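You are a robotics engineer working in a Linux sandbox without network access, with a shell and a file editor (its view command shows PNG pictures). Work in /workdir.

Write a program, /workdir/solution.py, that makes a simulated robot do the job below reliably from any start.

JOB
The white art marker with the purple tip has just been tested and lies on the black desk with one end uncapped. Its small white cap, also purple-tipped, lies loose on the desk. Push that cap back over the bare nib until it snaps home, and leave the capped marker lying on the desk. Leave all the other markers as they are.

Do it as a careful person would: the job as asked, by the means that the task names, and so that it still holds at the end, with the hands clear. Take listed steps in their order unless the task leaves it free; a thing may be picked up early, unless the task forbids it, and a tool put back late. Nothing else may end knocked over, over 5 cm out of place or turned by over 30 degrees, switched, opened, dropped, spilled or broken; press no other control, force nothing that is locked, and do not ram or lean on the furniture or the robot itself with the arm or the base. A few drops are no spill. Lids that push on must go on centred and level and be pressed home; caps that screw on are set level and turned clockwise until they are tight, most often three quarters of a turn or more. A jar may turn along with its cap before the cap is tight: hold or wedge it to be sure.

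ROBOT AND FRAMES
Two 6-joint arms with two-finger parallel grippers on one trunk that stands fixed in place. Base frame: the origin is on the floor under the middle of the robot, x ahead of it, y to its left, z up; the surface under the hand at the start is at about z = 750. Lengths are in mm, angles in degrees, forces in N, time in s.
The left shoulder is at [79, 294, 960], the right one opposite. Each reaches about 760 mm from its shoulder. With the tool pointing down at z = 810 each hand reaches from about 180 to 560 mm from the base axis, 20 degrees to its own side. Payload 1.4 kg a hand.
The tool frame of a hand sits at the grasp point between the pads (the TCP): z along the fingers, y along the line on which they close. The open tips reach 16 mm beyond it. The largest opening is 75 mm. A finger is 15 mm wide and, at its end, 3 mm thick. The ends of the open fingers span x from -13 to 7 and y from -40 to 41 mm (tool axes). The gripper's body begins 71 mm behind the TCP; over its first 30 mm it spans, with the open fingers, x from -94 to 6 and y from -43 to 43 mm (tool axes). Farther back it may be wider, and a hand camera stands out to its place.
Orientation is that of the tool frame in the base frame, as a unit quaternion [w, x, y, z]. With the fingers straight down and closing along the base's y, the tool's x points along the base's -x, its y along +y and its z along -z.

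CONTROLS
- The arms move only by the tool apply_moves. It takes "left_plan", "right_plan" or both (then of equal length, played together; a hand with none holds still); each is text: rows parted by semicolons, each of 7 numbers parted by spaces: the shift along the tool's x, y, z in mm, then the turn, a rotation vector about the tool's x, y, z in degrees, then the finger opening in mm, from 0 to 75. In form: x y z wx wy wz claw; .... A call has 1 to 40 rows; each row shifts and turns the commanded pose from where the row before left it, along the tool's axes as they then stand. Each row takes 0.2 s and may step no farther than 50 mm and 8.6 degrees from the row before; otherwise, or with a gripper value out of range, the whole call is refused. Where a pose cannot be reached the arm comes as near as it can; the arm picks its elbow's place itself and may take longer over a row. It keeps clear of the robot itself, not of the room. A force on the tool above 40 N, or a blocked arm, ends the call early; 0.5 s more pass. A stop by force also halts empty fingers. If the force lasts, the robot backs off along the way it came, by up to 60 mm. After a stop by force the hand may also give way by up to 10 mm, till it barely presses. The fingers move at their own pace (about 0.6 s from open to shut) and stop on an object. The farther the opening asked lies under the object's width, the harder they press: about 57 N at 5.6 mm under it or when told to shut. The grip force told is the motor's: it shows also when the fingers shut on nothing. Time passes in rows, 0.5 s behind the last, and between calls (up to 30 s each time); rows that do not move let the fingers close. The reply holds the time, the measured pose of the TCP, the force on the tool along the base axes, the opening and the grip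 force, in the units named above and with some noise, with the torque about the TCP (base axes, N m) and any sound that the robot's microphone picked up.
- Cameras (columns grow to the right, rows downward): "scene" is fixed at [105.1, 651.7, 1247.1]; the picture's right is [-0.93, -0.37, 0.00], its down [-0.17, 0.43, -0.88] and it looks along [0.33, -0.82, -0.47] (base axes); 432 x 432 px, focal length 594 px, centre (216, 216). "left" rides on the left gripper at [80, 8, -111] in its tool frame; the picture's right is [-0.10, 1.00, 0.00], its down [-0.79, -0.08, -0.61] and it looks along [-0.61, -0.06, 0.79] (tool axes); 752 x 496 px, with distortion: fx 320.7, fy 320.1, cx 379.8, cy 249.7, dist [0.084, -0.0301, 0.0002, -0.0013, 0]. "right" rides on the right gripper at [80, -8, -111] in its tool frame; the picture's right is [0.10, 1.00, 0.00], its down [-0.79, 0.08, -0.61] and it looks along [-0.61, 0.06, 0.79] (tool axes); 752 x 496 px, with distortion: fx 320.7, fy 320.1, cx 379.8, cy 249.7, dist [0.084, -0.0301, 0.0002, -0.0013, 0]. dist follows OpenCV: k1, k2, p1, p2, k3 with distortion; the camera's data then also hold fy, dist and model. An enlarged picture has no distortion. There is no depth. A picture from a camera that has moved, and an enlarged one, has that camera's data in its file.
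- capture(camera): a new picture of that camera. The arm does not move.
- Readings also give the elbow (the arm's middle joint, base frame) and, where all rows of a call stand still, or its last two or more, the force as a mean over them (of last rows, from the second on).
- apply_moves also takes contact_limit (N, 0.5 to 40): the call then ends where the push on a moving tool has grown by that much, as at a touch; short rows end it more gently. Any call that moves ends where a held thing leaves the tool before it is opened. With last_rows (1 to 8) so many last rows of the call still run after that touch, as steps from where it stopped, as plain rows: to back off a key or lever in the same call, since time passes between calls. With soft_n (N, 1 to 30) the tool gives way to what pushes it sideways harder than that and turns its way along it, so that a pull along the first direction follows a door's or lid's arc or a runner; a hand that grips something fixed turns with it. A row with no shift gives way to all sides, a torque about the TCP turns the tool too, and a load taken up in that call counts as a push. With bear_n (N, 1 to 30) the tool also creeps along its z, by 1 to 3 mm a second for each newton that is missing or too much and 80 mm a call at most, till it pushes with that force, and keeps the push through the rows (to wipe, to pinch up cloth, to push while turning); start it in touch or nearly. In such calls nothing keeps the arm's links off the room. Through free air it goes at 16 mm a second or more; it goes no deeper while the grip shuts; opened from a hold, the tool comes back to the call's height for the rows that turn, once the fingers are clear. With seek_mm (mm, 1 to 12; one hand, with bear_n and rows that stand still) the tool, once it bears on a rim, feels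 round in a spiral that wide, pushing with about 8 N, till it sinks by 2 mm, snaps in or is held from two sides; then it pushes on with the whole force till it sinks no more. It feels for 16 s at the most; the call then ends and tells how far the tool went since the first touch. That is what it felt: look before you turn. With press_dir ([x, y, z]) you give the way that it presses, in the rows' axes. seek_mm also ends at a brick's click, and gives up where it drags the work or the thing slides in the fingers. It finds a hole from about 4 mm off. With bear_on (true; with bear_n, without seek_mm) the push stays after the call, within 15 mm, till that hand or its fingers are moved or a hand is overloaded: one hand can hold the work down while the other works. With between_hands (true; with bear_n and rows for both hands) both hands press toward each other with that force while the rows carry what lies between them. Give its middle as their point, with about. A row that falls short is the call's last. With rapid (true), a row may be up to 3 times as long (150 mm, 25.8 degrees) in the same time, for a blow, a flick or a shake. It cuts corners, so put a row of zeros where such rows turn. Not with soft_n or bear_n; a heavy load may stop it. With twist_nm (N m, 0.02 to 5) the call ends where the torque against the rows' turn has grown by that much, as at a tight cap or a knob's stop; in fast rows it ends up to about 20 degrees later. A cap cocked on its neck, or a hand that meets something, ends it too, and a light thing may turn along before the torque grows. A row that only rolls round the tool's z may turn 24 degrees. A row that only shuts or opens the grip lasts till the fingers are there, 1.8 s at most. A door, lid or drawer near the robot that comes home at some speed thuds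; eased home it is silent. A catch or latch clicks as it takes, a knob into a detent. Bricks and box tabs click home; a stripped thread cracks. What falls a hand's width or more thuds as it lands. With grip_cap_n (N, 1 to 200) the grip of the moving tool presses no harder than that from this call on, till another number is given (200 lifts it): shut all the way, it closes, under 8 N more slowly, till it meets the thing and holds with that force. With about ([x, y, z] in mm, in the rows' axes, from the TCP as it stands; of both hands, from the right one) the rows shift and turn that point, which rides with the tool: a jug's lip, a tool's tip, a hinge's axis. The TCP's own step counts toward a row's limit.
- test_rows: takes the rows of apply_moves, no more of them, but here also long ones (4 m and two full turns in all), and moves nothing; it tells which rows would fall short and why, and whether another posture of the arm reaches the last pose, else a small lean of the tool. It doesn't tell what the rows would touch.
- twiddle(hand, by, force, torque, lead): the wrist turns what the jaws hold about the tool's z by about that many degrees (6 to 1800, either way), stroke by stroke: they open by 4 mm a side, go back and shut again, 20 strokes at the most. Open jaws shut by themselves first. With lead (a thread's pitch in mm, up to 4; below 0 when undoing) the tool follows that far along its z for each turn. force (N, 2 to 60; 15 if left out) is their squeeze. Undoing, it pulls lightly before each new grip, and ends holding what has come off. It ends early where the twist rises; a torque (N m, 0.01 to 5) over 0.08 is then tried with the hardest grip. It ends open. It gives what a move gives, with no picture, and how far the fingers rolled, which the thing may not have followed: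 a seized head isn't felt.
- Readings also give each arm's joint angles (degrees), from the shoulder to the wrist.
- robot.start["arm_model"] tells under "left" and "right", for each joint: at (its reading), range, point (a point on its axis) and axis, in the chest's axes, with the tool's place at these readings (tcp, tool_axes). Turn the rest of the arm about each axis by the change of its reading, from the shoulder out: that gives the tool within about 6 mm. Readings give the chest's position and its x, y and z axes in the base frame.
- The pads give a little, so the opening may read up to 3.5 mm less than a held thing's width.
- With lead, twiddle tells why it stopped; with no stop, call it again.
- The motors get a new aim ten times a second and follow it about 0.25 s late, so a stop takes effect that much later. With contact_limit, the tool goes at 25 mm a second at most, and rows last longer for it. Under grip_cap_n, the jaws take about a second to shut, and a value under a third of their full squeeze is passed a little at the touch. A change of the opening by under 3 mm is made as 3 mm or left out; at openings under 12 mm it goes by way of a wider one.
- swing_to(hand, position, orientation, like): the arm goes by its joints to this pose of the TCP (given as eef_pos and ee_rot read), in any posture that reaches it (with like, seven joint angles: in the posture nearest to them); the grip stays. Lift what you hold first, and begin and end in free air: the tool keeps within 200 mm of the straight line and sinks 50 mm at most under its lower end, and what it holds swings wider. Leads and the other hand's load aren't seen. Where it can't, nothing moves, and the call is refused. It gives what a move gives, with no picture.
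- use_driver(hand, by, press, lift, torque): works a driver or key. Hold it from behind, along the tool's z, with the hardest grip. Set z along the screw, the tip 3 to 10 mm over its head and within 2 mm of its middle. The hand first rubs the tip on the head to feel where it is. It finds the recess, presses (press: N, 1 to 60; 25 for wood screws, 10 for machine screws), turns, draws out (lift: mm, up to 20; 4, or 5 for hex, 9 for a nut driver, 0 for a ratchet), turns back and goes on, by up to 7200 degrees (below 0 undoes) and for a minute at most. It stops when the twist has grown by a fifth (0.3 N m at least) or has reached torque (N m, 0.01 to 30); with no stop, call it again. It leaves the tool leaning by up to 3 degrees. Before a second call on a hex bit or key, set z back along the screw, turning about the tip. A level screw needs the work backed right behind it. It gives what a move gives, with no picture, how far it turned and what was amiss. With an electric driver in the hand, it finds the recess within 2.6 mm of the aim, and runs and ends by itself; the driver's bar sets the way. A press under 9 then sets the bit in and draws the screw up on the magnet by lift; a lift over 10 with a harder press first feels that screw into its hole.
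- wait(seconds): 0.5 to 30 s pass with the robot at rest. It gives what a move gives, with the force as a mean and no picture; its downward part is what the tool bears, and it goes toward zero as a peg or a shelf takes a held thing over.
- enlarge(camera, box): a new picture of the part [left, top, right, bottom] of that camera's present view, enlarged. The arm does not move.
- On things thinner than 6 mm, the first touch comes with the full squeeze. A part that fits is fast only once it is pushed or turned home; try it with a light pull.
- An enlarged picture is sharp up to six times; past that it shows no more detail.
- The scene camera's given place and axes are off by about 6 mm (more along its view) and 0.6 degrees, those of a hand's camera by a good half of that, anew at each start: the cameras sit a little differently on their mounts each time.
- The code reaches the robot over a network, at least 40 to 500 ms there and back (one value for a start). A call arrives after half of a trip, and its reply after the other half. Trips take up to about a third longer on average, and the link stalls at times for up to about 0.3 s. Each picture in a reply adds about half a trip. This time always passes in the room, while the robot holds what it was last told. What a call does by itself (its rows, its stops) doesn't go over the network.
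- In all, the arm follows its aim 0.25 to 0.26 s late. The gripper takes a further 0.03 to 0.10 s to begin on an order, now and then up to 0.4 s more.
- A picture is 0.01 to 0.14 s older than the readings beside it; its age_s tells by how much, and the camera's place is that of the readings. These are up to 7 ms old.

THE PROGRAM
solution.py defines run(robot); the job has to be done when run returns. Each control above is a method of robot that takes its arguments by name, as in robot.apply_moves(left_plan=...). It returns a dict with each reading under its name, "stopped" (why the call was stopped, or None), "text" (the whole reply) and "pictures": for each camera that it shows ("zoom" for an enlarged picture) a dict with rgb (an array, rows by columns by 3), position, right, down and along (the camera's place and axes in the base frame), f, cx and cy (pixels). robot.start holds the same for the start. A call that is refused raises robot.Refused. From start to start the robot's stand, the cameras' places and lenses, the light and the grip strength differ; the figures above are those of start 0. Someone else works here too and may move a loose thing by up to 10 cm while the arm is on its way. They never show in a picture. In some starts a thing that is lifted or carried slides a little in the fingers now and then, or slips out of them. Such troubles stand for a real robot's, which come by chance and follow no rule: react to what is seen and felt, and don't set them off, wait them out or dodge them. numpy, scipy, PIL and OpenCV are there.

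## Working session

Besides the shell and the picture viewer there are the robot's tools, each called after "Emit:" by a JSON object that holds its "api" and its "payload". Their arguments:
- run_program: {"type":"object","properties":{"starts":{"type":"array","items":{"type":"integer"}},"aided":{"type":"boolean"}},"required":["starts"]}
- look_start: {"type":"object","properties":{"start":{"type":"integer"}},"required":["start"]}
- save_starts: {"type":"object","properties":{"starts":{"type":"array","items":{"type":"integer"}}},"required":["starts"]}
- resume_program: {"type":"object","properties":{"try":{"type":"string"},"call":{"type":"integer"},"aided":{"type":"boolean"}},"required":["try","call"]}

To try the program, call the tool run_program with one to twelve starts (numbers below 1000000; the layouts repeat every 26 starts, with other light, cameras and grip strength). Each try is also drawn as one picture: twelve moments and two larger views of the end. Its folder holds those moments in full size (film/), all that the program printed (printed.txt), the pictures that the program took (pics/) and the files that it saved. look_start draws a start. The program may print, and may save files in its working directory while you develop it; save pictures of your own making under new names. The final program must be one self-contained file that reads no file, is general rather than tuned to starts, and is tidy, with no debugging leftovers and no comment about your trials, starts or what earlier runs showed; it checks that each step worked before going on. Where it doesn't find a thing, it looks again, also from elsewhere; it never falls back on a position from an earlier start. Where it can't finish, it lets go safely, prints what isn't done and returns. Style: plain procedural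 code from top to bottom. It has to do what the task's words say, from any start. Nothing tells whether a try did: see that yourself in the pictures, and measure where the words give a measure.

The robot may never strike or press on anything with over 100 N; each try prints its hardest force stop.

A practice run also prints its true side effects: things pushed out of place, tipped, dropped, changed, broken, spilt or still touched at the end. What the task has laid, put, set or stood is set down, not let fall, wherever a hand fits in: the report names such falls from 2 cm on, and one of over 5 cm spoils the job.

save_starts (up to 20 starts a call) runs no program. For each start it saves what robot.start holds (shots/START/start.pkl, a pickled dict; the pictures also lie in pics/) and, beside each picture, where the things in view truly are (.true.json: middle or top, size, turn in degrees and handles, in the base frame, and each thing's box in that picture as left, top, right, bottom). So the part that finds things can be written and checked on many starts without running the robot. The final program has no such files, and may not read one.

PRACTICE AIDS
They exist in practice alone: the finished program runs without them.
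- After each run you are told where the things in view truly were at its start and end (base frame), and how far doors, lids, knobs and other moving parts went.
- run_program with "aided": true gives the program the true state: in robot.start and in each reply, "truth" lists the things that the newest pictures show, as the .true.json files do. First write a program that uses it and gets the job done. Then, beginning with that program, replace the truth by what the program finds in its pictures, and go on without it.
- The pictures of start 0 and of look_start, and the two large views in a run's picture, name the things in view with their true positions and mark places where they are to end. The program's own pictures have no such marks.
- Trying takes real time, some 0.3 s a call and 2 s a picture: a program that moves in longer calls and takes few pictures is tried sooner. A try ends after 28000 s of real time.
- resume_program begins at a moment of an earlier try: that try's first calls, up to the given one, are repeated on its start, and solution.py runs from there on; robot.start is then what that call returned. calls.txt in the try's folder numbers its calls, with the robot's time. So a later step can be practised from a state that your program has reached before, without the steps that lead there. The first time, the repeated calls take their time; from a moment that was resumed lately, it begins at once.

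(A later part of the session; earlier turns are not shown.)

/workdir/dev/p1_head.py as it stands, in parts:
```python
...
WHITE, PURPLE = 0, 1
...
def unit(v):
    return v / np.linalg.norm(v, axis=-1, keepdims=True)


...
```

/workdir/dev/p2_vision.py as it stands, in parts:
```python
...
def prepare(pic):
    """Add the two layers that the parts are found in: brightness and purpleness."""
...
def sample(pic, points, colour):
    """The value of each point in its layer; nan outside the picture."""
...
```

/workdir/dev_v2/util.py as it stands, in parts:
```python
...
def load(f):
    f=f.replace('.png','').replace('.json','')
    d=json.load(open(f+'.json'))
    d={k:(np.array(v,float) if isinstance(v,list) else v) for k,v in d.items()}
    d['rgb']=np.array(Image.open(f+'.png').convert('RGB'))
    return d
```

View /tmp/m.png

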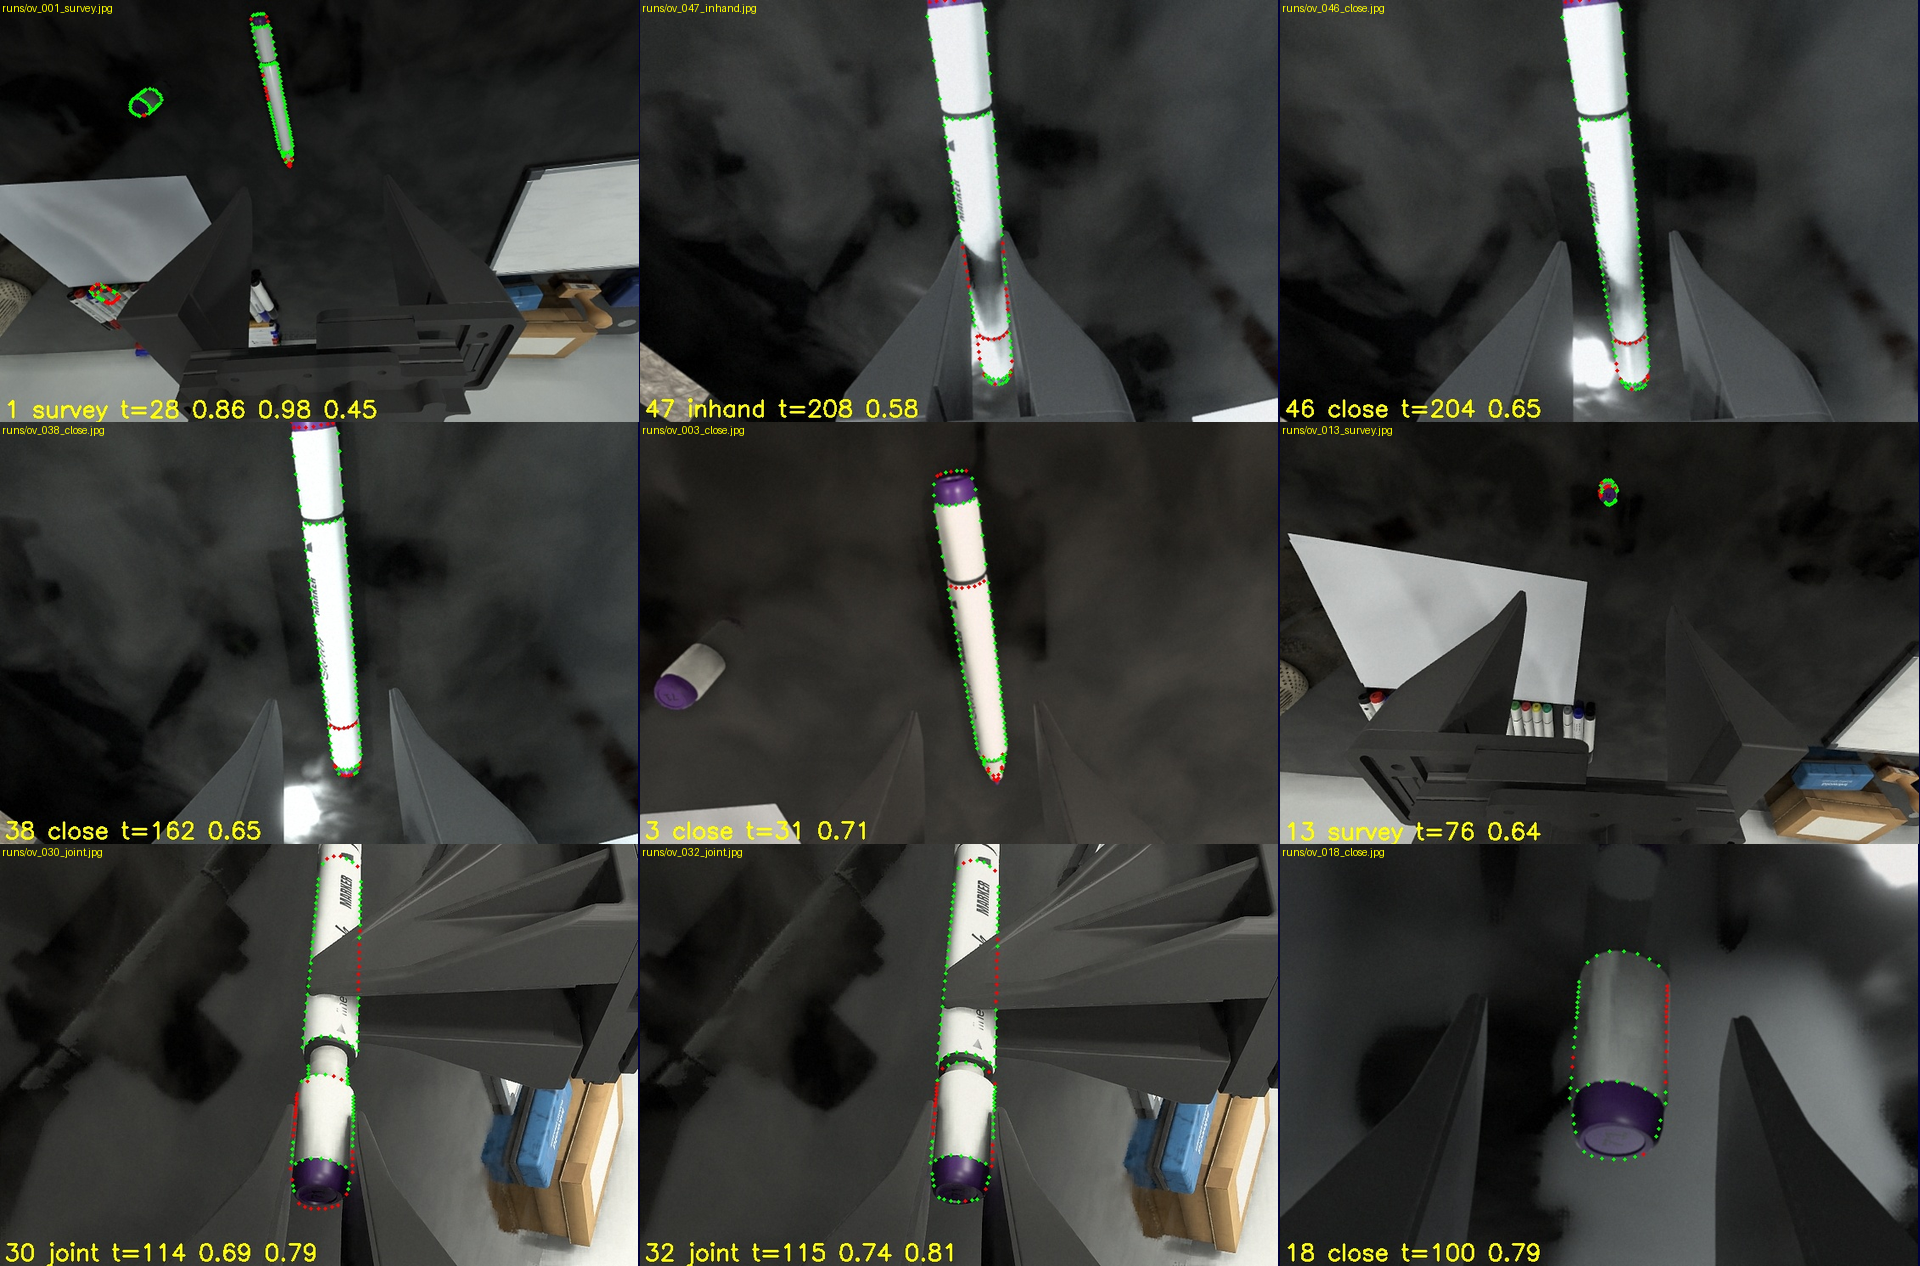

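```bash
cd /workdir && cat > /tmp/t.py <<'EOF'
import sys; sys.path.insert(0,'/workdir/dev')
from t_reach import *
import glob
def profile(pic,f,ss):
    line=f['point']-ss[:,None]*f['axis']
    toward=pic['position']-line; toward=unit(toward-np.outer(toward@f['axis'],f['axis']))
    return sample(pic,line+7.3*toward,WHITE)
for fn in sorted(glob.glob('/workdir/runs/010*/pk_*.pkl')):
    pic,items=pickle.load(open(fn,'rb'))
    if not items or items[0][0]['name']!='capped marker' or 'close' not in fn: continue
    pic=prepare(pic); f=items[0][1]
    a=profile(pic,f,np.arange(26,38,0.25)); b=profile(pic,f,152-np.arange(26,38,0.25))
    d=lambda v:(1-v/np.median(v)).clip(0).sum()*0.25
    print(fn[14:],'way %d'%np.sign((pic['tool'][1].T@f['axis'])[0]),'front %.2f at %.1f rear %.2f at %.1f'%(d(a),26+0.25*np.argmin(a),d(b),26+0.25*np.argmin(b)))
for fn in sorted(glob.glob('/workdir/runs/010*/pk_*inhand.pkl')):
    pic,items=pickle.load(open(fn,'rb'))
    if not items or items[0][0]['name']!='capped marker': continue
    pic=prepare(pic); f=items[0][1]
    if (pic['tool'][1].T@f['axis'])[0]<0: continue
    a=profile(pic,f,np.arange(26,38,0.25)); b=profile(pic,f,152-np.arange(26,38,0.25))
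    print(fn[14:],'way %d'%np.sign((pic['tool'][1].T@f['axis'])[0]),'front %.2f at %.1f rear %.2f at %.1f'%(d(a),26+0.25*np.argmin(a),d(b),26+0.25*np.argmin(b)))
EOF
python3 /tmp/t.py
```

```text
010_start10/pk_038_close.pkl way -1 front 0.75 at 33.2 rear 1.00 at 31.5
010_start10/pk_039_close.pkl way -1 front 0.95 at 32.5 rear 1.05 at 31.5
010_start10/pk_040_close.pkl way -1 front 0.76 at 31.8 rear 1.12 at 31.2
010_start10/pk_043_close.pkl way -1 front 0.82 at 32.2 rear 1.13 at 31.8
010_start11/pk_037_close.pkl way -1 front 0.64 at 32.8 rear 0.95 at 31.5
010_start11/pk_038_close.pkl way -1 front 0.66 at 32.2 rear 0.93 at 31.2
010_start11/pk_039_close.pkl way -1 front 1.11 at 31.5 rear 0.97 at 31.2
010_start11/pk_042_close.pkl way -1 front 0.87 at 32.0 rear 0.86 at 31.5
010_start2/pk_038_close.pkl way -1 front 0.78 at 32.5 rear 0.96 at 31.0
010_start2/pk_039_close.pkl way -1 front 1.19 at 32.0 rear 0.95 at 31.2
010_start2/pk_040_close.pkl way -1 front 1.05 at 31.8 rear 1.07 at 31.0
010_start2/pk_041_close.pkl way -1 front 1.29 at 31.8 rear 0.99 at 31.0
010_start2/pk_044_close.pkl way -1 front 1.01 at 32.0 rear 1.03 at 31.2
010_start6/pk_038_close.pkl way -1 front 0.75 at 32.2 rear 0.99 at 31.5
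010_start6/pk_039_close.pkl way -1 front 0.65 at 32.8 rear 0.92 at 31.2
010_start6/pk_040_close.pkl way -1 front 1.12 at 32.2 rear 0.98 at 31.2
010_start6/pk_043_close.pkl way -1 front 0.88 at 32.2 rear 1.01 at 31.2
010_start8/pk_042_close.pkl way -1 front 0.95 at 32.0 rear 1.18 at 31.2
010_start8/pk_043_close.pkl way -1 front 0.94 at 32.0 rear 1.21 at 31.0
010_start8/pk_044_close.pkl way -1 front 1.55 at 31.8 rear 1.25 at 31.0
010_start8/pk_047_close.pkl way -1 front 1.00 at 32.0 rear 1.16 at 31.8
010_start9/pk_044_close.pkl way -1 front 0.61 at 32.8 rear 0.98 at 31.5
010_start9/pk_045_close.pkl way -1 front 0.71 at 32.8 rear 0.99 at 31.5
010_start9/pk_046_close.pkl way -1 front 1.07 at 32.5 rear 1.01 at 31.5
010_start9/pk_049_close.pkl way -1 front 0.91 at 32.8 rear 0.98 at 31.8
010_start10/pk_035_inhand.pkl way 1 front 1.08 at 31.2 rear 0.69 at 33.0
010_start10/pk_037_inhand.pkl way 1 front 1.15 at 31.5 rear 0.99 at 31.8
010_start11/pk_034_inhand.pkl way 1 front 1.02 at 31.2 rear 0.65 at 32.2
010_start11/pk_036_inhand.pkl way 1 front 1.05 at 31.5 rear 0.88 at 31.8
010_start2/pk_035_inhand.pkl way 1 front 0.85 at 30.8 rear 0.75 at 32.2
010_start2/pk_037_inhand.pkl way 1 front 1.29 at 31.0 rear 0.84 at 31.8
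010_start6/pk_035_inhand.pkl way 1 front 0.94 at 31.2 rear 0.84 at 31.5
010_start6/pk_037_inhand.pkl way 1 front 1.00 at 31.2 rear 1.10 at 31.5
010_start8/pk_039_inhand.pkl way 1 front 1.26 at 31.0 rear 1.27 at 32.0
010_start8/pk_041_inhand.pkl way 1 front 1.44 at 31.0 rear 1.40 at 31.8
010_start9/pk_041_inhand.pkl way 1 front 0.97 at 31.0 rear 0.73 at 33.2
010_start9/pk_043_inhand.pkl way 1 front 1.10 at 31.0 rear 1.09 at 32.5
```

```bash
cd /workdir; ls; ls dev; wc -l dev/p*.py; cat dev/build.sh; cat dev/p1_head.py
```

```text
dev
dev_v1
dev_v2
pics
runs
shots
solution.py
start0
base.py
build.sh
draw.py
e1.py
e2.py
e3.py
e4.py
e5.py
good_010.py
kin.py
mont.py
p0_dbg.py
p1_head.py
p2_vision.py
p3_arm.py
p4_task.py
supports.py
t_face.py
t_geo.py
t_hand.py
t_reach.py
t_view.py
test_find.py
util.py
   30 dev/p0_dbg.py
   70 dev/p1_head.py
  257 dev/p2_vision.py
  278 dev/p3_arm.py
  546 dev/p4_task.py
 1181 total
cd /workdir
if [ "$1" = final ]; then cat dev/p1_head.py dev/p2_vision.py dev/p3_arm.py dev/p4_task.py | grep -v '#D$' > solution.py
else cat dev/p1_head.py dev/p2_vision.py dev/draw.py dev/p0_dbg.py dev/p3_arm.py dev/p4_task.py > solution.py; fi
python3 -c "import ast;ast.parse(open('/workdir/solution.py').read())"
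"""Push the loose cap back on the purple-tipped art marker and leave the marker on the desk.

The left hand holds the marker and the right hand the cap, each with the working end toward
its own camera. The two cameras then watch the joint from two sides and steer the parts into
line. Lengths are in mm, angles in degrees, forces in N.
"""
import cv2
import numpy as np
from scipy.ndimage import gaussian_filter1d, map_coordinates
from scipy.spatial.transform import Rotation

UP = np.array([0.0, 0.0, 1.0])
DESK_Z = 750.0
REST_Z = DESK_Z + 7.0           # axis height of a lying marker or cap

# The parts are round bodies. A pose is (point, axis): the point is the nib's tip or the middle
# of the cap's mouth, the axis points out of that end, and s runs from there into the body.
# sides: s and radius at both ends of a stretch, its colour, the number of samples on it.
# rims: s, radius, colour, the way it faces along the axis, whether the body ends there.
WHITE, PURPLE = 0, 1
SEAT = 22.0                     # s on the marker where the mouth of a closed cap sits
MARKER = dict(
    name="marker", length=143.0,
    sides=[(2.0, 1.1, 5.0, 1.55, PURPLE, 2), (7.5, 3.4, 10.5, 3.7, WHITE, 3),
           (14.0, 5.1, 19.5, 5.1, WHITE, 5), (26.0, 7.3, 108.0, 7.3, WHITE, 24),
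           (115.0, 7.3, 134.0, 7.3, WHITE, 5), (138.5, 6.7, 141.5, 6.1, PURPLE, 2)],
    rims=[(0.2, 0.3, PURPLE, 1, True), (23.4, 7.3, WHITE, 1, False),
          (110.7, 7.3, WHITE, -1, False), (137.0, 7.2, WHITE, -1, False),
          (143.0, 5.6, PURPLE, -1, True)])
CAP = dict(
    name="cap", length=31.0,
    sides=[(1.0, 7.3, 8.5, 7.3, WHITE, 8), (10.5, 7.3, 24.0, 7.3, WHITE, 8), (26.5, 6.7, 29.5, 6.1, PURPLE, 3)],
    rims=[(0.0, 7.2, WHITE, 1, True), (25.0, 7.2, WHITE, -1, False),
          (31.0, 5.6, PURPLE, -1, True)])
CAPPED = dict(                  # its point is the closed end of the cap
    name="capped marker", length=152.0,
    sides=[(1.5, 6.1, 4.5, 6.7, PURPLE, 3), (9.0, 7.3, 28.0, 7.3, WHITE, 5),
           (35.0, 7.3, 117.0, 7.3, WHITE, 24), (124.0, 7.3, 143.0, 7.3, WHITE, 5),
           (147.5, 6.7, 150.5, 6.1, PURPLE, 3)],
    rims=[(0.0, 5.6, PURPLE, 1, True), (6.0, 7.2, WHITE, 1, False), (32.4, 7.3, WHITE, 1, False),
          (119.7, 7.3, WHITE, -1, False), (146.0, 7.2, WHITE, -1, False),
          (152.0, 5.6, PURPLE, -1, True)])
RIM_ANGLES = np.radians(np.linspace(-54, 54, 7))


# ---------------------------------------------------------------- geometry

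def unit(v):
    return v / np.linalg.norm(v, axis=-1, keepdims=True)


def turn(axis, degrees):
    return Rotation.from_rotvec(np.radians(degrees) * np.asarray(axis, float)).as_matrix()


def heading(azimuth, pitch=0.0):
    azimuth, pitch = np.radians(azimuth), np.radians(pitch)
    return np.array([np.cos(pitch) * np.cos(azimuth), np.cos(pitch) * np.sin(azimuth), np.sin(pitch)])


def angle_between(a, b):
    return np.degrees(np.arccos(np.clip(a @ b, -1, 1)))


def stretch(body, low, high):
    """The body with only those of its edges that lie between two places along it."""
    return dict(body, sides=[side for side in body["sides"] if low <= side[0] and side[2] <= high],
                rims=[rim for rim in body["rims"] if low <= rim[0] <= high])
```

```bash
cd /workdir; cat dev/p2_vision.py
```

```text
# ---------------------------------------------------------------- pictures

def project(pic, points):
    d = points - pic["position"]
    depth = np.maximum(d @ pic["along"], 1.0)
    x, y = d @ pic["right"] / depth, d @ pic["down"] / depth
    if pic.get("dist") is not None:
        k1, k2, p1, p2, k3 = pic["dist"]
        r2 = np.minimum(x * x + y * y, 2.5)
        gain = 1 + k1 * r2 + k2 * r2 ** 2 + k3 * r2 ** 3
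        x, y = (x * gain + 2 * p1 * x * y + p2 * (r2 + 2 * x * x),
                y * gain + p1 * (r2 + 2 * y * y) + 2 * p2 * x * y)
    return np.stack([pic["cx"] + pic["f"] * x, pic["cy"] + pic.get("fy", pic["f"]) * y], -1)


def sight_line(pic, pixel):
    x = (pixel[0] - pic["cx"]) / pic["f"]
    y = (pixel[1] - pic["cy"]) / pic.get("fy", pic["f"])
    if pic.get("dist") is not None:
        x, y = cv2.undistortPoints(np.array([[[x, y]]]), np.eye(3), np.array(pic["dist"], float))[0, 0]
    return unit(pic["along"] + x * pic["right"] + y * pic["down"])


def prepare(pic):
    """Add the two layers that the parts are found in: brightness and purpleness."""
    rgb = cv2.GaussianBlur(pic["rgb"].astype(np.float32), (0, 0), 0.7)
    coarse = rgb[::4, ::4].reshape(-1, 3) + 5
    rgb /= np.clip(np.median(coarse / coarse[:, 1:2], axis=0), 0.75, 1.33).astype(np.float32)
    red, green, blue = cv2.split(rgb)
    purple = np.minimum(blue - green, 2.2 * (red - green)) / (blue + green + 30)
    purple[red > 1.15 * blue + 8] = 0
    return dict(pic, layers=np.stack([green, np.maximum(purple, 0)]))


def sample(pic, points, colour):
    """The value of each point in its layer; nan outside the picture."""
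    pixels = project(pic, points) - 0.5
    values = np.empty(pixels.shape[:-1])
    colour = np.broadcast_to(colour, values.shape)
    for layer in (WHITE, PURPLE):
        chosen = colour == layer
        values[chosen] = map_coordinates(pic["layers"][layer], pixels[chosen].T[::-1], order=1, cval=np.nan)
    return values


def contrast(inner, outer, colour):
    return np.where(colour == WHITE, (inner - outer) / (inner + outer + 20), 0.7 * (inner - outer))


def outline(body, point, axis, eye):
    """The edge points of a body as seen from eye; point and axis may be stacks of poses.

    lobes tells how each point moves if the body is thicker or a little three-cornered, and
    face holds points on the side that is turned to the eye."""
    point, axis = np.asarray(point)[..., None, :], np.asarray(axis)[..., None, :]
    eye_along = np.sum((eye - point) * axis, -1)
    radial = eye - point - eye_along[..., None] * axis
    toward = unit(radial)
    across = np.cross(axis, toward)

    def spokes(angle):
        return np.cos(angle)[..., None] * toward + np.sin(angle)[..., None] * across

    s, r, slope, colour, side = np.array(
        [(s0 + (s1 - s0) * t, r0 + (r1 - r0) * t, (r1 - r0) / (s1 - s0), c, side)
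         for s0, r0, s1, r1, c, n in body["sides"] for t in np.linspace(0, 1, n) for side in (-1, 1)]).T
    angle = side * np.arccos(np.clip((r - slope * (s + eye_along)) / np.linalg.norm(radial, axis=-1), -0.95, 0.95))
    side_points = point - s[:, None] * axis + r[:, None] * spokes(angle)
    side_normals = unit(spokes(angle) + slope[:, None] * axis)

    rim_s, rim_r, rim_colour, facing, ends, rim_angle = np.array(
        [(*rim, a) for rim in body["rims"] for a in (RIM_ANGLES if rim[1] > 1 else [0, 0])], float).T
    rim_angle = rim_angle + np.pi * (ends * facing * (eye_along + rim_s) > 0)
    rim_points = point - rim_s[:, None] * axis + rim_r[:, None] * spokes(rim_angle)
    rim_normals = unit(np.cross(np.cross(axis, spokes(rim_angle)), rim_points - eye))
    rim_normals *= np.sign(facing * np.sum(rim_normals * axis, -1))[..., None]

    normals, angles = np.concatenate([side_normals, rim_normals], -2), np.concatenate([angle, rim_angle], -1)
    outward = (np.r_[r, rim_r] > 5.5) * np.sum(spokes(angles) * normals, -1)
    return dict(points=np.concatenate([side_points, rim_points], -2), normals=normals,
                colour=np.r_[colour, rim_colour].astype(int), on_rim=np.arange(len(s) + len(rim_s)) >= len(s),
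                lobes=outward[..., None] * np.stack([angles ** 0, np.cos(3 * angles), np.sin(3 * angles)], -1),
                face=point - s[:, None] * axis + r[:, None] * spokes(angle / 3), face_colour=colour)


def rating(pic, shape, votes):
    """A score up to 1 from the votes of the edge points on the sides, the rims and the purple
    parts, and from whether the body's face is purple where it should be and nowhere else."""
    white = shape["colour"] == WHITE
    sides, rims = (votes[..., white & (shape["on_rim"] == on_rim)].mean(-1) for on_rim in (False, True))
    wanted = shape["face_colour"] == PURPLE
    if not wanted.any():
        return 0.6 * sides + 0.4 * rims
    purple = np.nan_to_num(sample(pic, shape["face"], PURPLE)) > 0.1
    paint = np.clip(purple[..., wanted].mean(-1) - 3 * purple[..., ~wanted].mean(-1), 0, 1)
    return 0.4 * sides + 0.3 * rims + 0.1 * votes[..., ~white].mean(-1) + 0.2 * paint


def likeness(pic, body, points, axes):
    """A rough score for each of many poses."""
    shape = outline(body, points, axes, pic["position"])
    inner, outer = (sample(pic, shape["points"] + k * shape["normals"], shape["colour"]) for k in (-1.5, 1.5))
    return rating(pic, shape, np.nan_to_num(np.tanh(contrast(inner, outer, shape["colour"]) / 0.2)))


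def find_edges(pic, edge, normal, colour, reach, blur):
    """How far along its normal each edge point really lies, and whether an edge shows there."""
    step = blur / 2
    count = int(reach / step) + 4
    offsets = np.arange(-count, count + 1) * step
    values = sample(pic, edge[:, None] + offsets[:, None] * normal[:, None], colour[:, None])
    in_view = ~np.isnan(values).any(1)
    values = np.nan_to_num(values)
    fall = -gaussian_filter1d(values, 2, axis=1, order=1, mode="nearest")
    best = 4 + np.argmax((fall * np.exp(-0.5 * (offsets / reach) ** 2))[:, 4:-4], axis=1)
    rows = np.arange(len(edge))
    before, peak, after = (fall[rows, best + k] for k in (-1, 0, 1))
    shift = np.clip(0.5 * (after - before) / np.maximum(2 * peak - before - after, 1e-6), -1, 1)
    strength = contrast(values[rows, best - 4], values[rows, best + 4], colour)
    return offsets[best] + step * shift, in_view & (strength > 0.055)


def fit(pic, body, point, axis, depth_sd=15.0, tilt_sd=6.0, in_fingers=False):
    """Lay the body's outline on the edges in the picture, starting from a near pose.

    The distance and the tilt along the line of sight are drawn toward their first values, and
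    a body in the fingers is drawn to the plane midway between the pads."""
    eye = pic["position"]
    middle = point - axis * body["length"] / 2
    first_middle, first_axis = middle, axis
    view = unit(middle - eye)
    pixel = (middle - eye) @ pic["along"] / pic["f"]
    prior = np.diag(1 / np.array([30, 30, 30, np.radians(tilt_sd), np.radians(30), 0.06, 0.4, 0.4]))
    prior[:3, :3] += np.outer(view, view) / depth_sd
    lobes = np.zeros(3)
    for reach in (4.0, 3.0, 2.2, 1.5, 1.2, 0.9, 0.9):
        shape = outline(body, middle + axis * body["length"] / 2, axis, eye)
        normal = shape["normals"]
        edge = shape["points"] + (shape["lobes"] @ lobes)[:, None] * normal
        offset, seen = find_edges(pic, edge, normal, shape["colour"], max(reach, 2 * pixel),
                                  max(0.7 * pixel, 0.12 * reach))
        sideways = unit(np.cross(axis, view))
        inward = np.cross(sideways, axis)
        moment = np.cross(edge - middle, normal)
        jacobian = np.c_[normal, moment @ sideways, moment @ inward, shape["lobes"]]
        back = np.cross(axis, first_axis)
        ties, pull = prior, prior @ np.r_[first_middle - middle, back @ sideways, back @ inward, -lobes]
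        if in_fingers:
            position, closing = pic["tool"][0], pic["tool"][1][:, 1]
            swing = np.cross(axis, closing)
            ties = np.r_[ties, [np.r_[closing, 0, 0, 0, 0, 0] / 0.2,
                                np.r_[0, 0, 0, swing @ sideways, swing @ inward, 0, 0, 0] / np.radians(0.4)]]
            pull = np.r_[pull, closing @ (position - middle) / 0.2, -closing @ axis / np.radians(0.4)]
        change = np.zeros(8)
        for scale in (reach, reach / 2, reach / 3, reach / 4):
            weight = seen / (1 + ((offset - jacobian @ change) / scale) ** 2) / 0.6
            change = np.linalg.lstsq(np.r_[jacobian * weight[:, None], ties],
                                     np.r_[offset * weight, pull], rcond=None)[0]
        middle = middle + change[:3]
        axis = Rotation.from_rotvec(change[3] * sideways + change[4] * inward).apply(axis)
        lobes += change[5:]
    matched = seen & (np.abs(offset - jacobian @ change) < max(0.5, 0.7 * pixel))
    return dict(point=middle + axis * body["length"] / 2, axis=axis, pic=pic,
                held=matched, lobes=lobes,  #D
                support=rating(pic, shape, matched))


def best_fit(pic, body, points, axes, **priors):
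    """The best of the fits that start from the three likeliest of many poses."""
    scores = np.concatenate([likeness(pic, body, points[i:i + 1000], axes[i:i + 1000])
                             for i in range(0, len(points), 1000)])
    fits = []
    for _ in range(3):
        best = np.argmax(scores)
        fits.append(fit(pic, body, points[best], axes[best], **priors))
        scores[np.linalg.norm(points - points[best], axis=1) < 3.5] = -1
    return max(fits, key=lambda found: found["support"])


def search(pic, body, near, spread, twist=8.0):
    """Fit a body that lies within spread mm and twist degrees of a pose, across the view."""
    middle = near["point"] - near["axis"] * body["length"] / 2
    view = unit(middle - pic["position"])
    sideways = unit(np.cross(near["axis"], view))
    steps = np.arange(-spread, spread + 0.1, 2.0)
    shifts = np.array([a * sideways + b * np.cross(sideways, view) for a in steps for b in steps])
    turns = np.linspace(-twist, twist, 1 + 2 * int(np.ceil(twist * body["length"] / 330)))
    axes = np.repeat([turn(view, a) @ near["axis"] for a in turns], len(shifts), 0)
    points = middle + np.tile(shifts, (len(turns), 1)) + axes * body["length"] / 2
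    return best_fit(pic, body, points, axes, tilt_sd=5.0)


def search_in_fingers(pic, body, near):
    """Fit a held body, which may have slid or swung between the pads since it was last seen."""
    found = fit(pic, body, near["point"], near["axis"], depth_sd=1.5, tilt_sd=2.0, in_fingers=True)
    if found["support"] > 0.72:
        return found
    position, rotation = pic["tool"]
    pivot, closing = position + rotation @ [0, 0, 10], rotation[:, 1]
    poses = [(pivot + spin @ (near["point"] - pivot + slide * near["axis"]) + sink * rotation[:, 2],
              spin @ near["axis"])
             for spin in (turn(closing, a) for a in np.arange(-30, 31, 3))
             for slide in np.arange(-20, 21, 2) for sink in (-3, 0, 3)]
    moved = best_fit(pic, body, *np.array(poses).swapaxes(0, 1), depth_sd=3.0, in_fingers=True)
    return moved if moved["support"] > found["support"] + 0.1 else found


def runs_on(pic, cap):
    """Whether a white barrel goes on from this cap's mouth, or that place is out of view."""
    view = unit(cap["point"] - pic["position"])
    sideways = unit(np.cross(cap["axis"], view))
    line = cap["point"] + np.array([-8, -4, 0, 3, 12, 16, 20, 24.0])[:, None] * np.cross(view, sideways)
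    middle, one, other = (sample(pic, line + k * sideways, WHITE) for k in (0, -11, 11))
    if np.isnan(middle[:5]).any():
        return True
    beyond = np.nanmedian(middle[4:])
    return beyond > 0.65 * middle[:4].max() and beyond > 1.2 * np.nanmedian(np.fmin(one, other)[4:])


def fit_from_purple_end(pic, body, end, axes):
    """The best fit of a body whose purple end shows at a place, over the given axes."""
    eye = pic["position"]
    ends = np.repeat([eye + k * (end - eye) for k in (0.88, 0.94, 1.0, 1.06, 1.12)], len(axes), 0)
    axes = np.tile(axes, (5, 1))
    points = ends + axes * (body["length"] - 2.5)
    best = np.argmax(likeness(pic, body, points, axes))
    return fit(pic, body, points[best], axes[best], tilt_sd=4.0)


def find_on_desk(pic, marker_body):
    """The markers and loose caps with a purple end that a picture shows within reach, best first."""
    markers, caps = [], []
    eye = pic["position"]
    flat = np.array([heading(a) for a in np.arange(0, 360, 1.5)])
    upright = np.array([-UP] + [heading(a, p) for a in range(0, 360, 30) for p in (-86, -82)])
    _, _, stats, centres = cv2.connectedComponentsWithStats((pic["layers"][PURPLE] > 0.13).astype(np.uint8))
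    for area, centre in zip(stats[1:, cv2.CC_STAT_AREA], centres[1:] + 0.5):
        ray = sight_line(pic, centre)
        if ray[2] > -0.2:
            continue
        spot = eye + ray * (REST_Z - eye[2]) / ray[2]
        size = area * ((spot - eye) @ pic["along"] / pic["f"]) ** 2
        if not (22 < size < 700 and 150 < spot[0] < 590 and -330 < spot[1] < 450):
            continue
        marker = fit_from_purple_end(pic, marker_body, spot, flat)
        if marker["support"] > 0.5:
            markers.append(marker)
            continue
        top = eye + ray * (DESK_Z + CAP["length"] - 2.5 - eye[2]) / ray[2]
        fits = [cap for cap, slope in ((fit_from_purple_end(pic, CAP, top, upright), -1),
                                       (fit_from_purple_end(pic, CAP, spot, flat[::5]), 0))
                if cap["support"] > 0.45 and abs(cap["axis"][2] - slope) < 0.25 and not runs_on(pic, cap)]
        if fits:
            caps.append(max(fits, key=lambda cap: cap["support"]))
    return [sorted(finds, key=lambda found: -found["support"]) for finds in (markers, caps)]
```

```bash
cd /workdir; cat dev/p3_arm.py; cat dev/p0_dbg.py
```

```text
# ---------------------------------------------------------------- arms

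JOINT_LOW = np.array([-148, -88, 2, -88, 2, -118.0])
JOINT_HIGH = np.array([173, 118, 175, 88, 178, 118.0])
JOINT_STIFFNESS = np.array([80, 80, 80, 10, 10, 10.0])      # N m per radian
JOINT_PLAY = np.array([0.2, 0.72, 0.4, 0.33, 0.3, 0.27])    # how far friction holds a joint back
UPPER_ARM, FOREARM, ELBOW_BEND, WRIST_LINK = 264.0, 252.2, 13.75, 74.0
WRIST = np.array([-44.0, 0.0, -166.4])                      # in the tool frame
HAND_HULL = np.array(
    [(x, y, z) for x in (-94, 6) for y in (-50, 50) for z in (-71, -101)]
    + [(100, y, z) for y in (-25, 25) for z in (-95, -135)]
    + [(-44 + 45 * np.cos(t), 55 * np.sin(t), z) for t in np.arange(8) * np.pi / 4 for z in (-150, -240)])
STAND_X, STAND_BOTTOM, STAND_TOP = 182.0, 845.0, 895.0      # the plate that carries the arms
SHUT, AJAR, OPEN = 0.0, 38.0, 75.0
THINNEST_GRIP, THICKEST_GRIP = 9.0, 18.0                    # openings that mean a part is held


class Setback(Exception):
    """A step did not work; the job goes on from whatever the hands then hold."""


def read_pose(reply, name):
    w, x, y, z = reply[name + "_ee_rot"]
    return np.array(reply[name + "_eef_pos"], float), Rotation.from_quat([x, y, z, w]).as_matrix()


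def camera_axes(pic):
    return Rotation.from_matrix(np.c_[pic["right"], pic["down"], pic["along"]]).as_matrix()


def new_hand(robot, name):
    start = robot.start
    position, rotation = read_pose(start, name)
    pic = start["pictures"][name]
    base = np.array(start["arm_model"][name]["point"][0]) + start["chest position"]
    return dict(
        robot=robot, name=name, sign=1 if name == "right" else -1,
        shoulder=np.array([base[0], base[1], start["chest position"][2]]),
        pose=(position, rotation), command=(position, rotation), claw=OPEN, opening=OPEN,
        sag=np.zeros(6), held=None, desk=DESK_Z,
        lens=pic, mount=rotation.T @ (pic["position"] - position),
        mount_axes=rotation.T @ camera_axes(pic), mount_error=np.zeros(3))


def joints_for(hand, position, rotation):
    sign, z = hand["sign"], rotation[:, 2]
    wrist = position + rotation @ WRIST - hand["shoulder"]
    yaw = np.degrees(np.arctan2(wrist[1], wrist[0]))
    ahead, normal = heading(yaw), heading(yaw + 90)
    link = unit(z - (z @ normal) * normal)
    span = wrist - WRIST_LINK * link - 20 * ahead
    reach = np.linalg.norm(span)
    elbow = np.arccos(np.clip((UPPER_ARM ** 2 + FOREARM ** 2 - reach ** 2) / (2 * UPPER_ARM * FOREARM), -1, 1))
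    rise = np.arctan2(span[2], span @ ahead) + np.arcsin(FOREARM * np.sin(elbow) / reach)
    q2, q3 = 90 - np.degrees(rise), 180 - np.degrees(elbow) + ELBOW_BEND
    pitch = np.degrees(np.arctan2(-link[2], link @ ahead))
    zero = np.cross(normal, link)
    roll = np.degrees(np.arctan2(np.cross(zero, rotation[:, 0]) @ z, zero @ rotation[:, 0]))
    return np.array([sign * yaw, q2, q3, pitch + 90 - q2 - q3,
                     90 - sign * np.degrees(np.arcsin(z @ normal)), sign * roll])


def pose_for(hand, q):
    sign = hand["sign"]
    yaw = sign * q[0]
    normal, link = heading(yaw + 90), heading(yaw, 90 - q[1] - q[2] - q[3])
    wrist = (hand["shoulder"] + 20 * heading(yaw) + UPPER_ARM * heading(yaw, 90 - q[1])
             + FOREARM * heading(yaw, 90 - q[1] - q[2] + ELBOW_BEND) + WRIST_LINK * link)
    swing = np.radians(sign * (90 - q[4]))
    z = np.cos(swing) * link + np.sin(swing) * normal
    x = turn(z, sign * q[5]) @ np.cross(normal, link)
    rotation = np.c_[x, np.cross(z, x), z]
    return wrist - rotation @ WRIST, rotation


def joint_room(hand, position, rotation):
    q = joints_for(hand, position, rotation)
    return min((q - JOINT_LOW).min(), (JOINT_HIGH - q).min(), q[2] - ELBOW_BEND - 15)


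def desk_clearance(position, rotation):
    return (position + HAND_HULL @ rotation.T)[:, 2].min() - DESK_Z


def stand_clearance(position, rotation):
    x, _, z = (position + HAND_HULL @ rotation.T).T
    return np.max([x - STAND_X, z - STAND_TOP, STAND_BOTTOM - z], 0).min()


def row_between(a, b, claw):
    return [*(a[1].T @ (b[0] - a[0])), *Rotation.from_matrix(a[1].T @ b[1]).as_rotvec(degrees=True), claw]


def note_readings(hand, reply):
    hand["pose"] = read_pose(reply, hand["name"])
    hand["opening"] = reply[hand["name"] + "_opening"]


def poses_along(hand, path):
    """The commanded pose and those of a joint path, with more between where a row would be too long."""
    poses, last = [hand["command"]], joints_for(hand, *hand["command"])
    for q in np.clip(path, JOINT_LOW + 1, JOINT_HIGH - 1):
        row = row_between(poses[-1], pose_for(hand, q), 0)
        length = max(np.linalg.norm(row[:3]) / 49, np.linalg.norm(row[3:]) / 8.5)
        parts = 1 if length < 1 else 1 + int(1.5 * length)
        poses += [pose_for(hand, step) for step in np.linspace(last, q, parts + 1)[1:]]
        last = q
    return poses


def send(*moves):
    """Play commanded joint paths together, given as (hand, path) pairs."""
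    robot = moves[0][0]["robot"]
    tracks = [(hand, poses_along(hand, path)) for hand, path in moves]
    count = max(len(poses) for _, poses in tracks)
    text = ""
    for first in range(0, count - 1, 40):
        plans, ends = {}, []
        for hand, poses in tracks:
            poses = (poses + poses[-1:] * (count - len(poses)))[first:first + 41]
            rows = [row_between(a, b, hand["claw"]) for a, b in zip(poses, poses[1:])]
            plans[hand["name"] + "_plan"] = "; ".join(" ".join("%.4f" % v for v in row) for row in rows)
            ends.append(poses[-1])
        try:
            reply = robot.apply_moves(**plans)
        except robot.Refused as refusal:
            raise Setback("a move was refused: %s" % refusal)
        for (hand, _), end in zip(tracks, ends):
            note_readings(hand, reply)
            hand["command"] = hand["pose"] if reply["stopped"] else end
        dbg_reply(reply, moves)  #D
        if reply["stopped"]:
            raise Setback("a move was stopped: %s" % reply["stopped"])
        for hand, _ in tracks:
            if hand["held"] and hand["opening"] < THINNEST_GRIP:
                raise Setback("the %s has left the fingers" % hand["held"]["body"]["name"])
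        text += reply["text"]
    return text


def follow(hand, path, learn=True):
    """Move along a joint path. Each joint is led by as much as it sags and friction holds it
    back, and the sag is learnt from where the joints come to rest."""
    here = joints_for(hand, *hand["pose"])
    lead = np.clip(joints_for(hand, *hand["command"]) - here, hand["sag"] - JOINT_PLAY, hand["sag"] + JOINT_PLAY)
    commands = []
    for q in path:
        moving = np.abs(q - here) > 0.05
        lead = np.where(moving, hand["sag"] + JOINT_PLAY * np.sign(q - here), lead)
        here = np.where(moving, q, here)
        commands.append(q + lead)
    start = joints_for(hand, *hand["pose"])  #D
    send((hand, commands))
    dbg_joints(hand, [start] + path)  #D
    if learn:
        miss = np.clip(path[-1] - joints_for(hand, *hand["pose"]), -0.8, 0.8)
        hand["sag"] = np.clip(hand["sag"] + 0.55 * miss, -3, 3)


def eased(count):
    t = np.arange(1, count + 1) / count
    return t * t * (3 - 2 * t)


def line_to(hand, position, rotation, pace=25.0):
    """A joint path on which the tool goes straight, by at most pace mm a row."""
    start, first = hand["pose"]
    spin = Rotation.from_matrix(rotation @ first.T).as_rotvec()
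    count = 1 + int(1.5 * max(np.linalg.norm(position - start) / pace, np.degrees(np.linalg.norm(spin)) / 5))
    return [joints_for(hand, start + t * (position - start), Rotation.from_rotvec(t * spin).as_matrix() @ first)
            for t in eased(count)]


def arc_to(hand, position, rotation, lowest):
    """A joint path for a far move: the wrist turns the way that its joints allow, and on the
    way the tool stays above lowest and the hand off the desk."""
    first, last = joints_for(hand, *hand["pose"]), joints_for(hand, position, rotation)
    start = hand["pose"][0]
    count = 2 + int(1.5 * max(np.linalg.norm(position - start) / 30, np.linalg.norm((last - first)[3:]) / 5.5,
                              np.abs(last - first).max() / 5, (lowest - min(start[2], position[2])) / 15))
    path = []
    for t in eased(count):
        place, attitude = start + t * (position - start), pose_for(hand, first + t * (last - first))[1]
        needed = max(lowest, place[2] + 40 - desk_clearance(place, attitude))
        place[2] = max(place[2], min(needed, start[2] + 400 * t, position[2] + 400 * (1 - t)))
        path.append(joints_for(hand, place, attitude))
    return path


def go(hand, position, rotation, pace=25.0, learn=True):
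    follow(hand, line_to(hand, position, rotation, pace), learn)


def travel(hand, position, rotation, lowest=0.0):
    follow(hand, arc_to(hand, position, rotation, lowest))


def set_claw(hand, claw):
    hand["claw"] = claw
    send((hand, [joints_for(hand, *hand["command"])] * 3))


def grip_axes(way, camera_side, lean):
    """The tool's attitude when a part points along way, lean degrees from the fingers' direction
    toward the camera, and the camera sits on camera_side of the part's axis."""
    camera_side = unit(camera_side - (camera_side @ way) * way)
    return np.c_[camera_side, np.cross(way, camera_side), way] @ turn([0, 1, 0], -lean)


# ---------------------------------------------------------------- hand cameras

FINGERTIP = np.array([5.5, 1.65, 16.0])     # the corner that a camera sees, y from the pad's face


def camera_now(hand):
    position, rotation = hand["pose"]
    right, down, along = (rotation @ hand["mount_axes"]).T
    return dict(hand["lens"], position=position + rotation @ (hand["mount"] + hand["mount_error"]),
                right=right, down=down, along=along)


def take_picture(hand, points=None, margin=0.0):
    """A picture, enlarged around the points if given. It also tells where the tool was."""
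    if points is None:
        pic = hand["robot"].capture(camera=hand["name"])["pictures"][hand["name"]]
    else:
        lens = camera_now(hand)
        size = np.array(lens["rgb"].shape[1::-1])
        pixels = project(lens, np.array(points))
        pad = margin * lens["f"] / np.linalg.norm(np.array(points) - lens["position"], axis=1)[:, None]
        low = np.clip((pixels - pad).min(0), 0, size - 40)
        high = np.clip((pixels + pad).max(0), low + 40, size)
        box = [int(v) for v in (*low, *high)]
        pic = hand["robot"].enlarge(camera=hand["name"], box=box)["pictures"]["zoom"]
    rotation = camera_axes(pic) @ hand["mount_axes"].T
    tool = (pic["position"] - rotation @ hand["mount"], rotation)
    return prepare(dict(pic, position=pic["position"] + rotation @ hand["mount_error"], tool=tool))


def fingertip_pixels(pic):
    """The tips of the two fingers where they stand dark before a light background, or None."""
    grey = cv2.GaussianBlur(pic["layers"][WHITE], (0, 0), 1.0).clip(0, 255).astype(np.uint8)
    level, light = cv2.threshold(grey, 0, 1, cv2.THRESH_OTSU)
    _, labels, stats, _ = cv2.connectedComponentsWithStats(1 - light)
    height, width = grey.shape
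    fingers = [i for i, (x, y, w, h, area) in enumerate(stats)
               if i and y > 3 and y + h == height and h > 50 and w < width / 2]
    if len(fingers) != 2:
        return None
    tips = []
    for i in sorted(fingers, key=lambda i: stats[i, cv2.CC_STAT_LEFT]):
        rows, columns = np.nonzero(labels == i)
        end = rows < rows.min() + pic["f"] / 135
        tips.append([columns[end].mean() + 0.5, rows.min() + 0.5])
    return np.array(tips)


def calibrate_camera(hand):
    """Find where the camera really sits on the hand, from the open fingertips in its picture."""
    for pitch, azimuth in ((25, 0), (10, 15), (35, -20), (5, -10)):
        place = np.array([470.0, -230.0 * hand["sign"], 930.0])
        travel(hand, place, grip_axes(heading(azimuth, -pitch), -UP, 0))
        corners = FINGERTIP + [0, hand["opening"] / 2, 0]
        corners = corners * np.array([[1, -1, 1], [1, 1, 1]])
        pic = take_picture(hand, hand["pose"][0] + corners @ hand["pose"][1].T, 22.0)
        pixels = fingertip_pixels(pic)
        if pixels is None:
            continue
        position, rotation = pic["tool"]
        across = [np.eye(3) - np.outer(ray, ray) for ray in (sight_line(pic, p) @ rotation for p in pixels)]
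        eye = np.linalg.solve(sum(across), sum(a @ c for a, c in zip(across, corners)))
        log("calib", hand["name"], eye - hand["mount"], [np.linalg.norm(a @ (eye - c)) for a, c in zip(across, corners)])  #D
        if np.linalg.norm(eye - hand["mount"]) < 25 and np.linalg.norm(across[0] @ (eye - corners[0])) < 1.5:
            hand["mount_error"] = eye - hand["mount"]
            return
    print("The %s camera could not be checked against its fingers." % hand["name"])


np.set_printoptions(precision=2, suppress=True, linewidth=200, legacy="1.25")
DBG = dict(n=0, t=0.0, file=open("log.txt", "w"))
KNOWN = ("clock", "left_", "right_", "chest", "left joints", "right joints")
def log(*a):
    print(*a, file=DBG["file"], flush=True)
def dbg_reply(reply, moves):
    DBG["t"] = reply["clock"]
    extra = [l for l in reply["text"].split("\n") if not l.startswith(KNOWN)]
    for hand, path in moves:
        n = hand["name"]
        goal = pose_for(hand, path[-1])
        log("t=%.1f %s rows %d at %s cmd-off %s op %.1f/%.0f F %s" % (reply["clock"], n, len(path), hand["pose"][0], goal[0] - hand["pose"][0], reply[n + "_opening"], reply[n + "_grasp_force"], reply[n + "_wrist_force"]))
    if extra or reply["stopped"]:
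        log("   !!", reply["stopped"], extra)
    if reply.get("truth"):
        log("   truth", [(t["name"][:6], t["centre"], t.get("yaw"), t.get("tilt")) for t in reply["truth"] if "purple" in t["name"] or "fine" in t["name"]])
def dbg_joints(hand, path):
    now = joints_for(hand, *hand["pose"])
    log("      J", hand["name"], "want", path[-1] - path[0], "miss", now - path[-1], "lead", joints_for(hand, *hand["command"]) - now, "sag", hand["sag"])
def dbg_pic(tag, pic, items):
    DBG["n"] += 1
    im = overlay(pic, items)
    cv2.putText(im, "%d %s t=%.0f " % (DBG["n"], tag, DBG["t"]) + " ".join("%.2f" % f["support"] for _, f in items), (5, 490), 0, 0.9, (255, 255, 0), 2)
    cv2.imwrite("ov_%03d_%s.jpg" % (DBG["n"], tag), im[..., ::-1])
    import pickle
    pickle.dump(({k: v for k, v in pic.items() if k != "layers"}, [(b, {k: v for k, v in f.items() if k != "pic"}) for b, f in items]), open("pk_%03d_%s.pkl" % (DBG["n"], tag), "wb"))
    log("   pic", DBG["n"], tag, [(b["name"], "%.2f" % f["support"], np.round(f["point"], 1).tolist(), np.round(f["axis"], 2).tolist()) for b, f in items])
def say(*a):
    log("SAY", *a)
    print("t=%.0f" % DBG["t"], *a)
```

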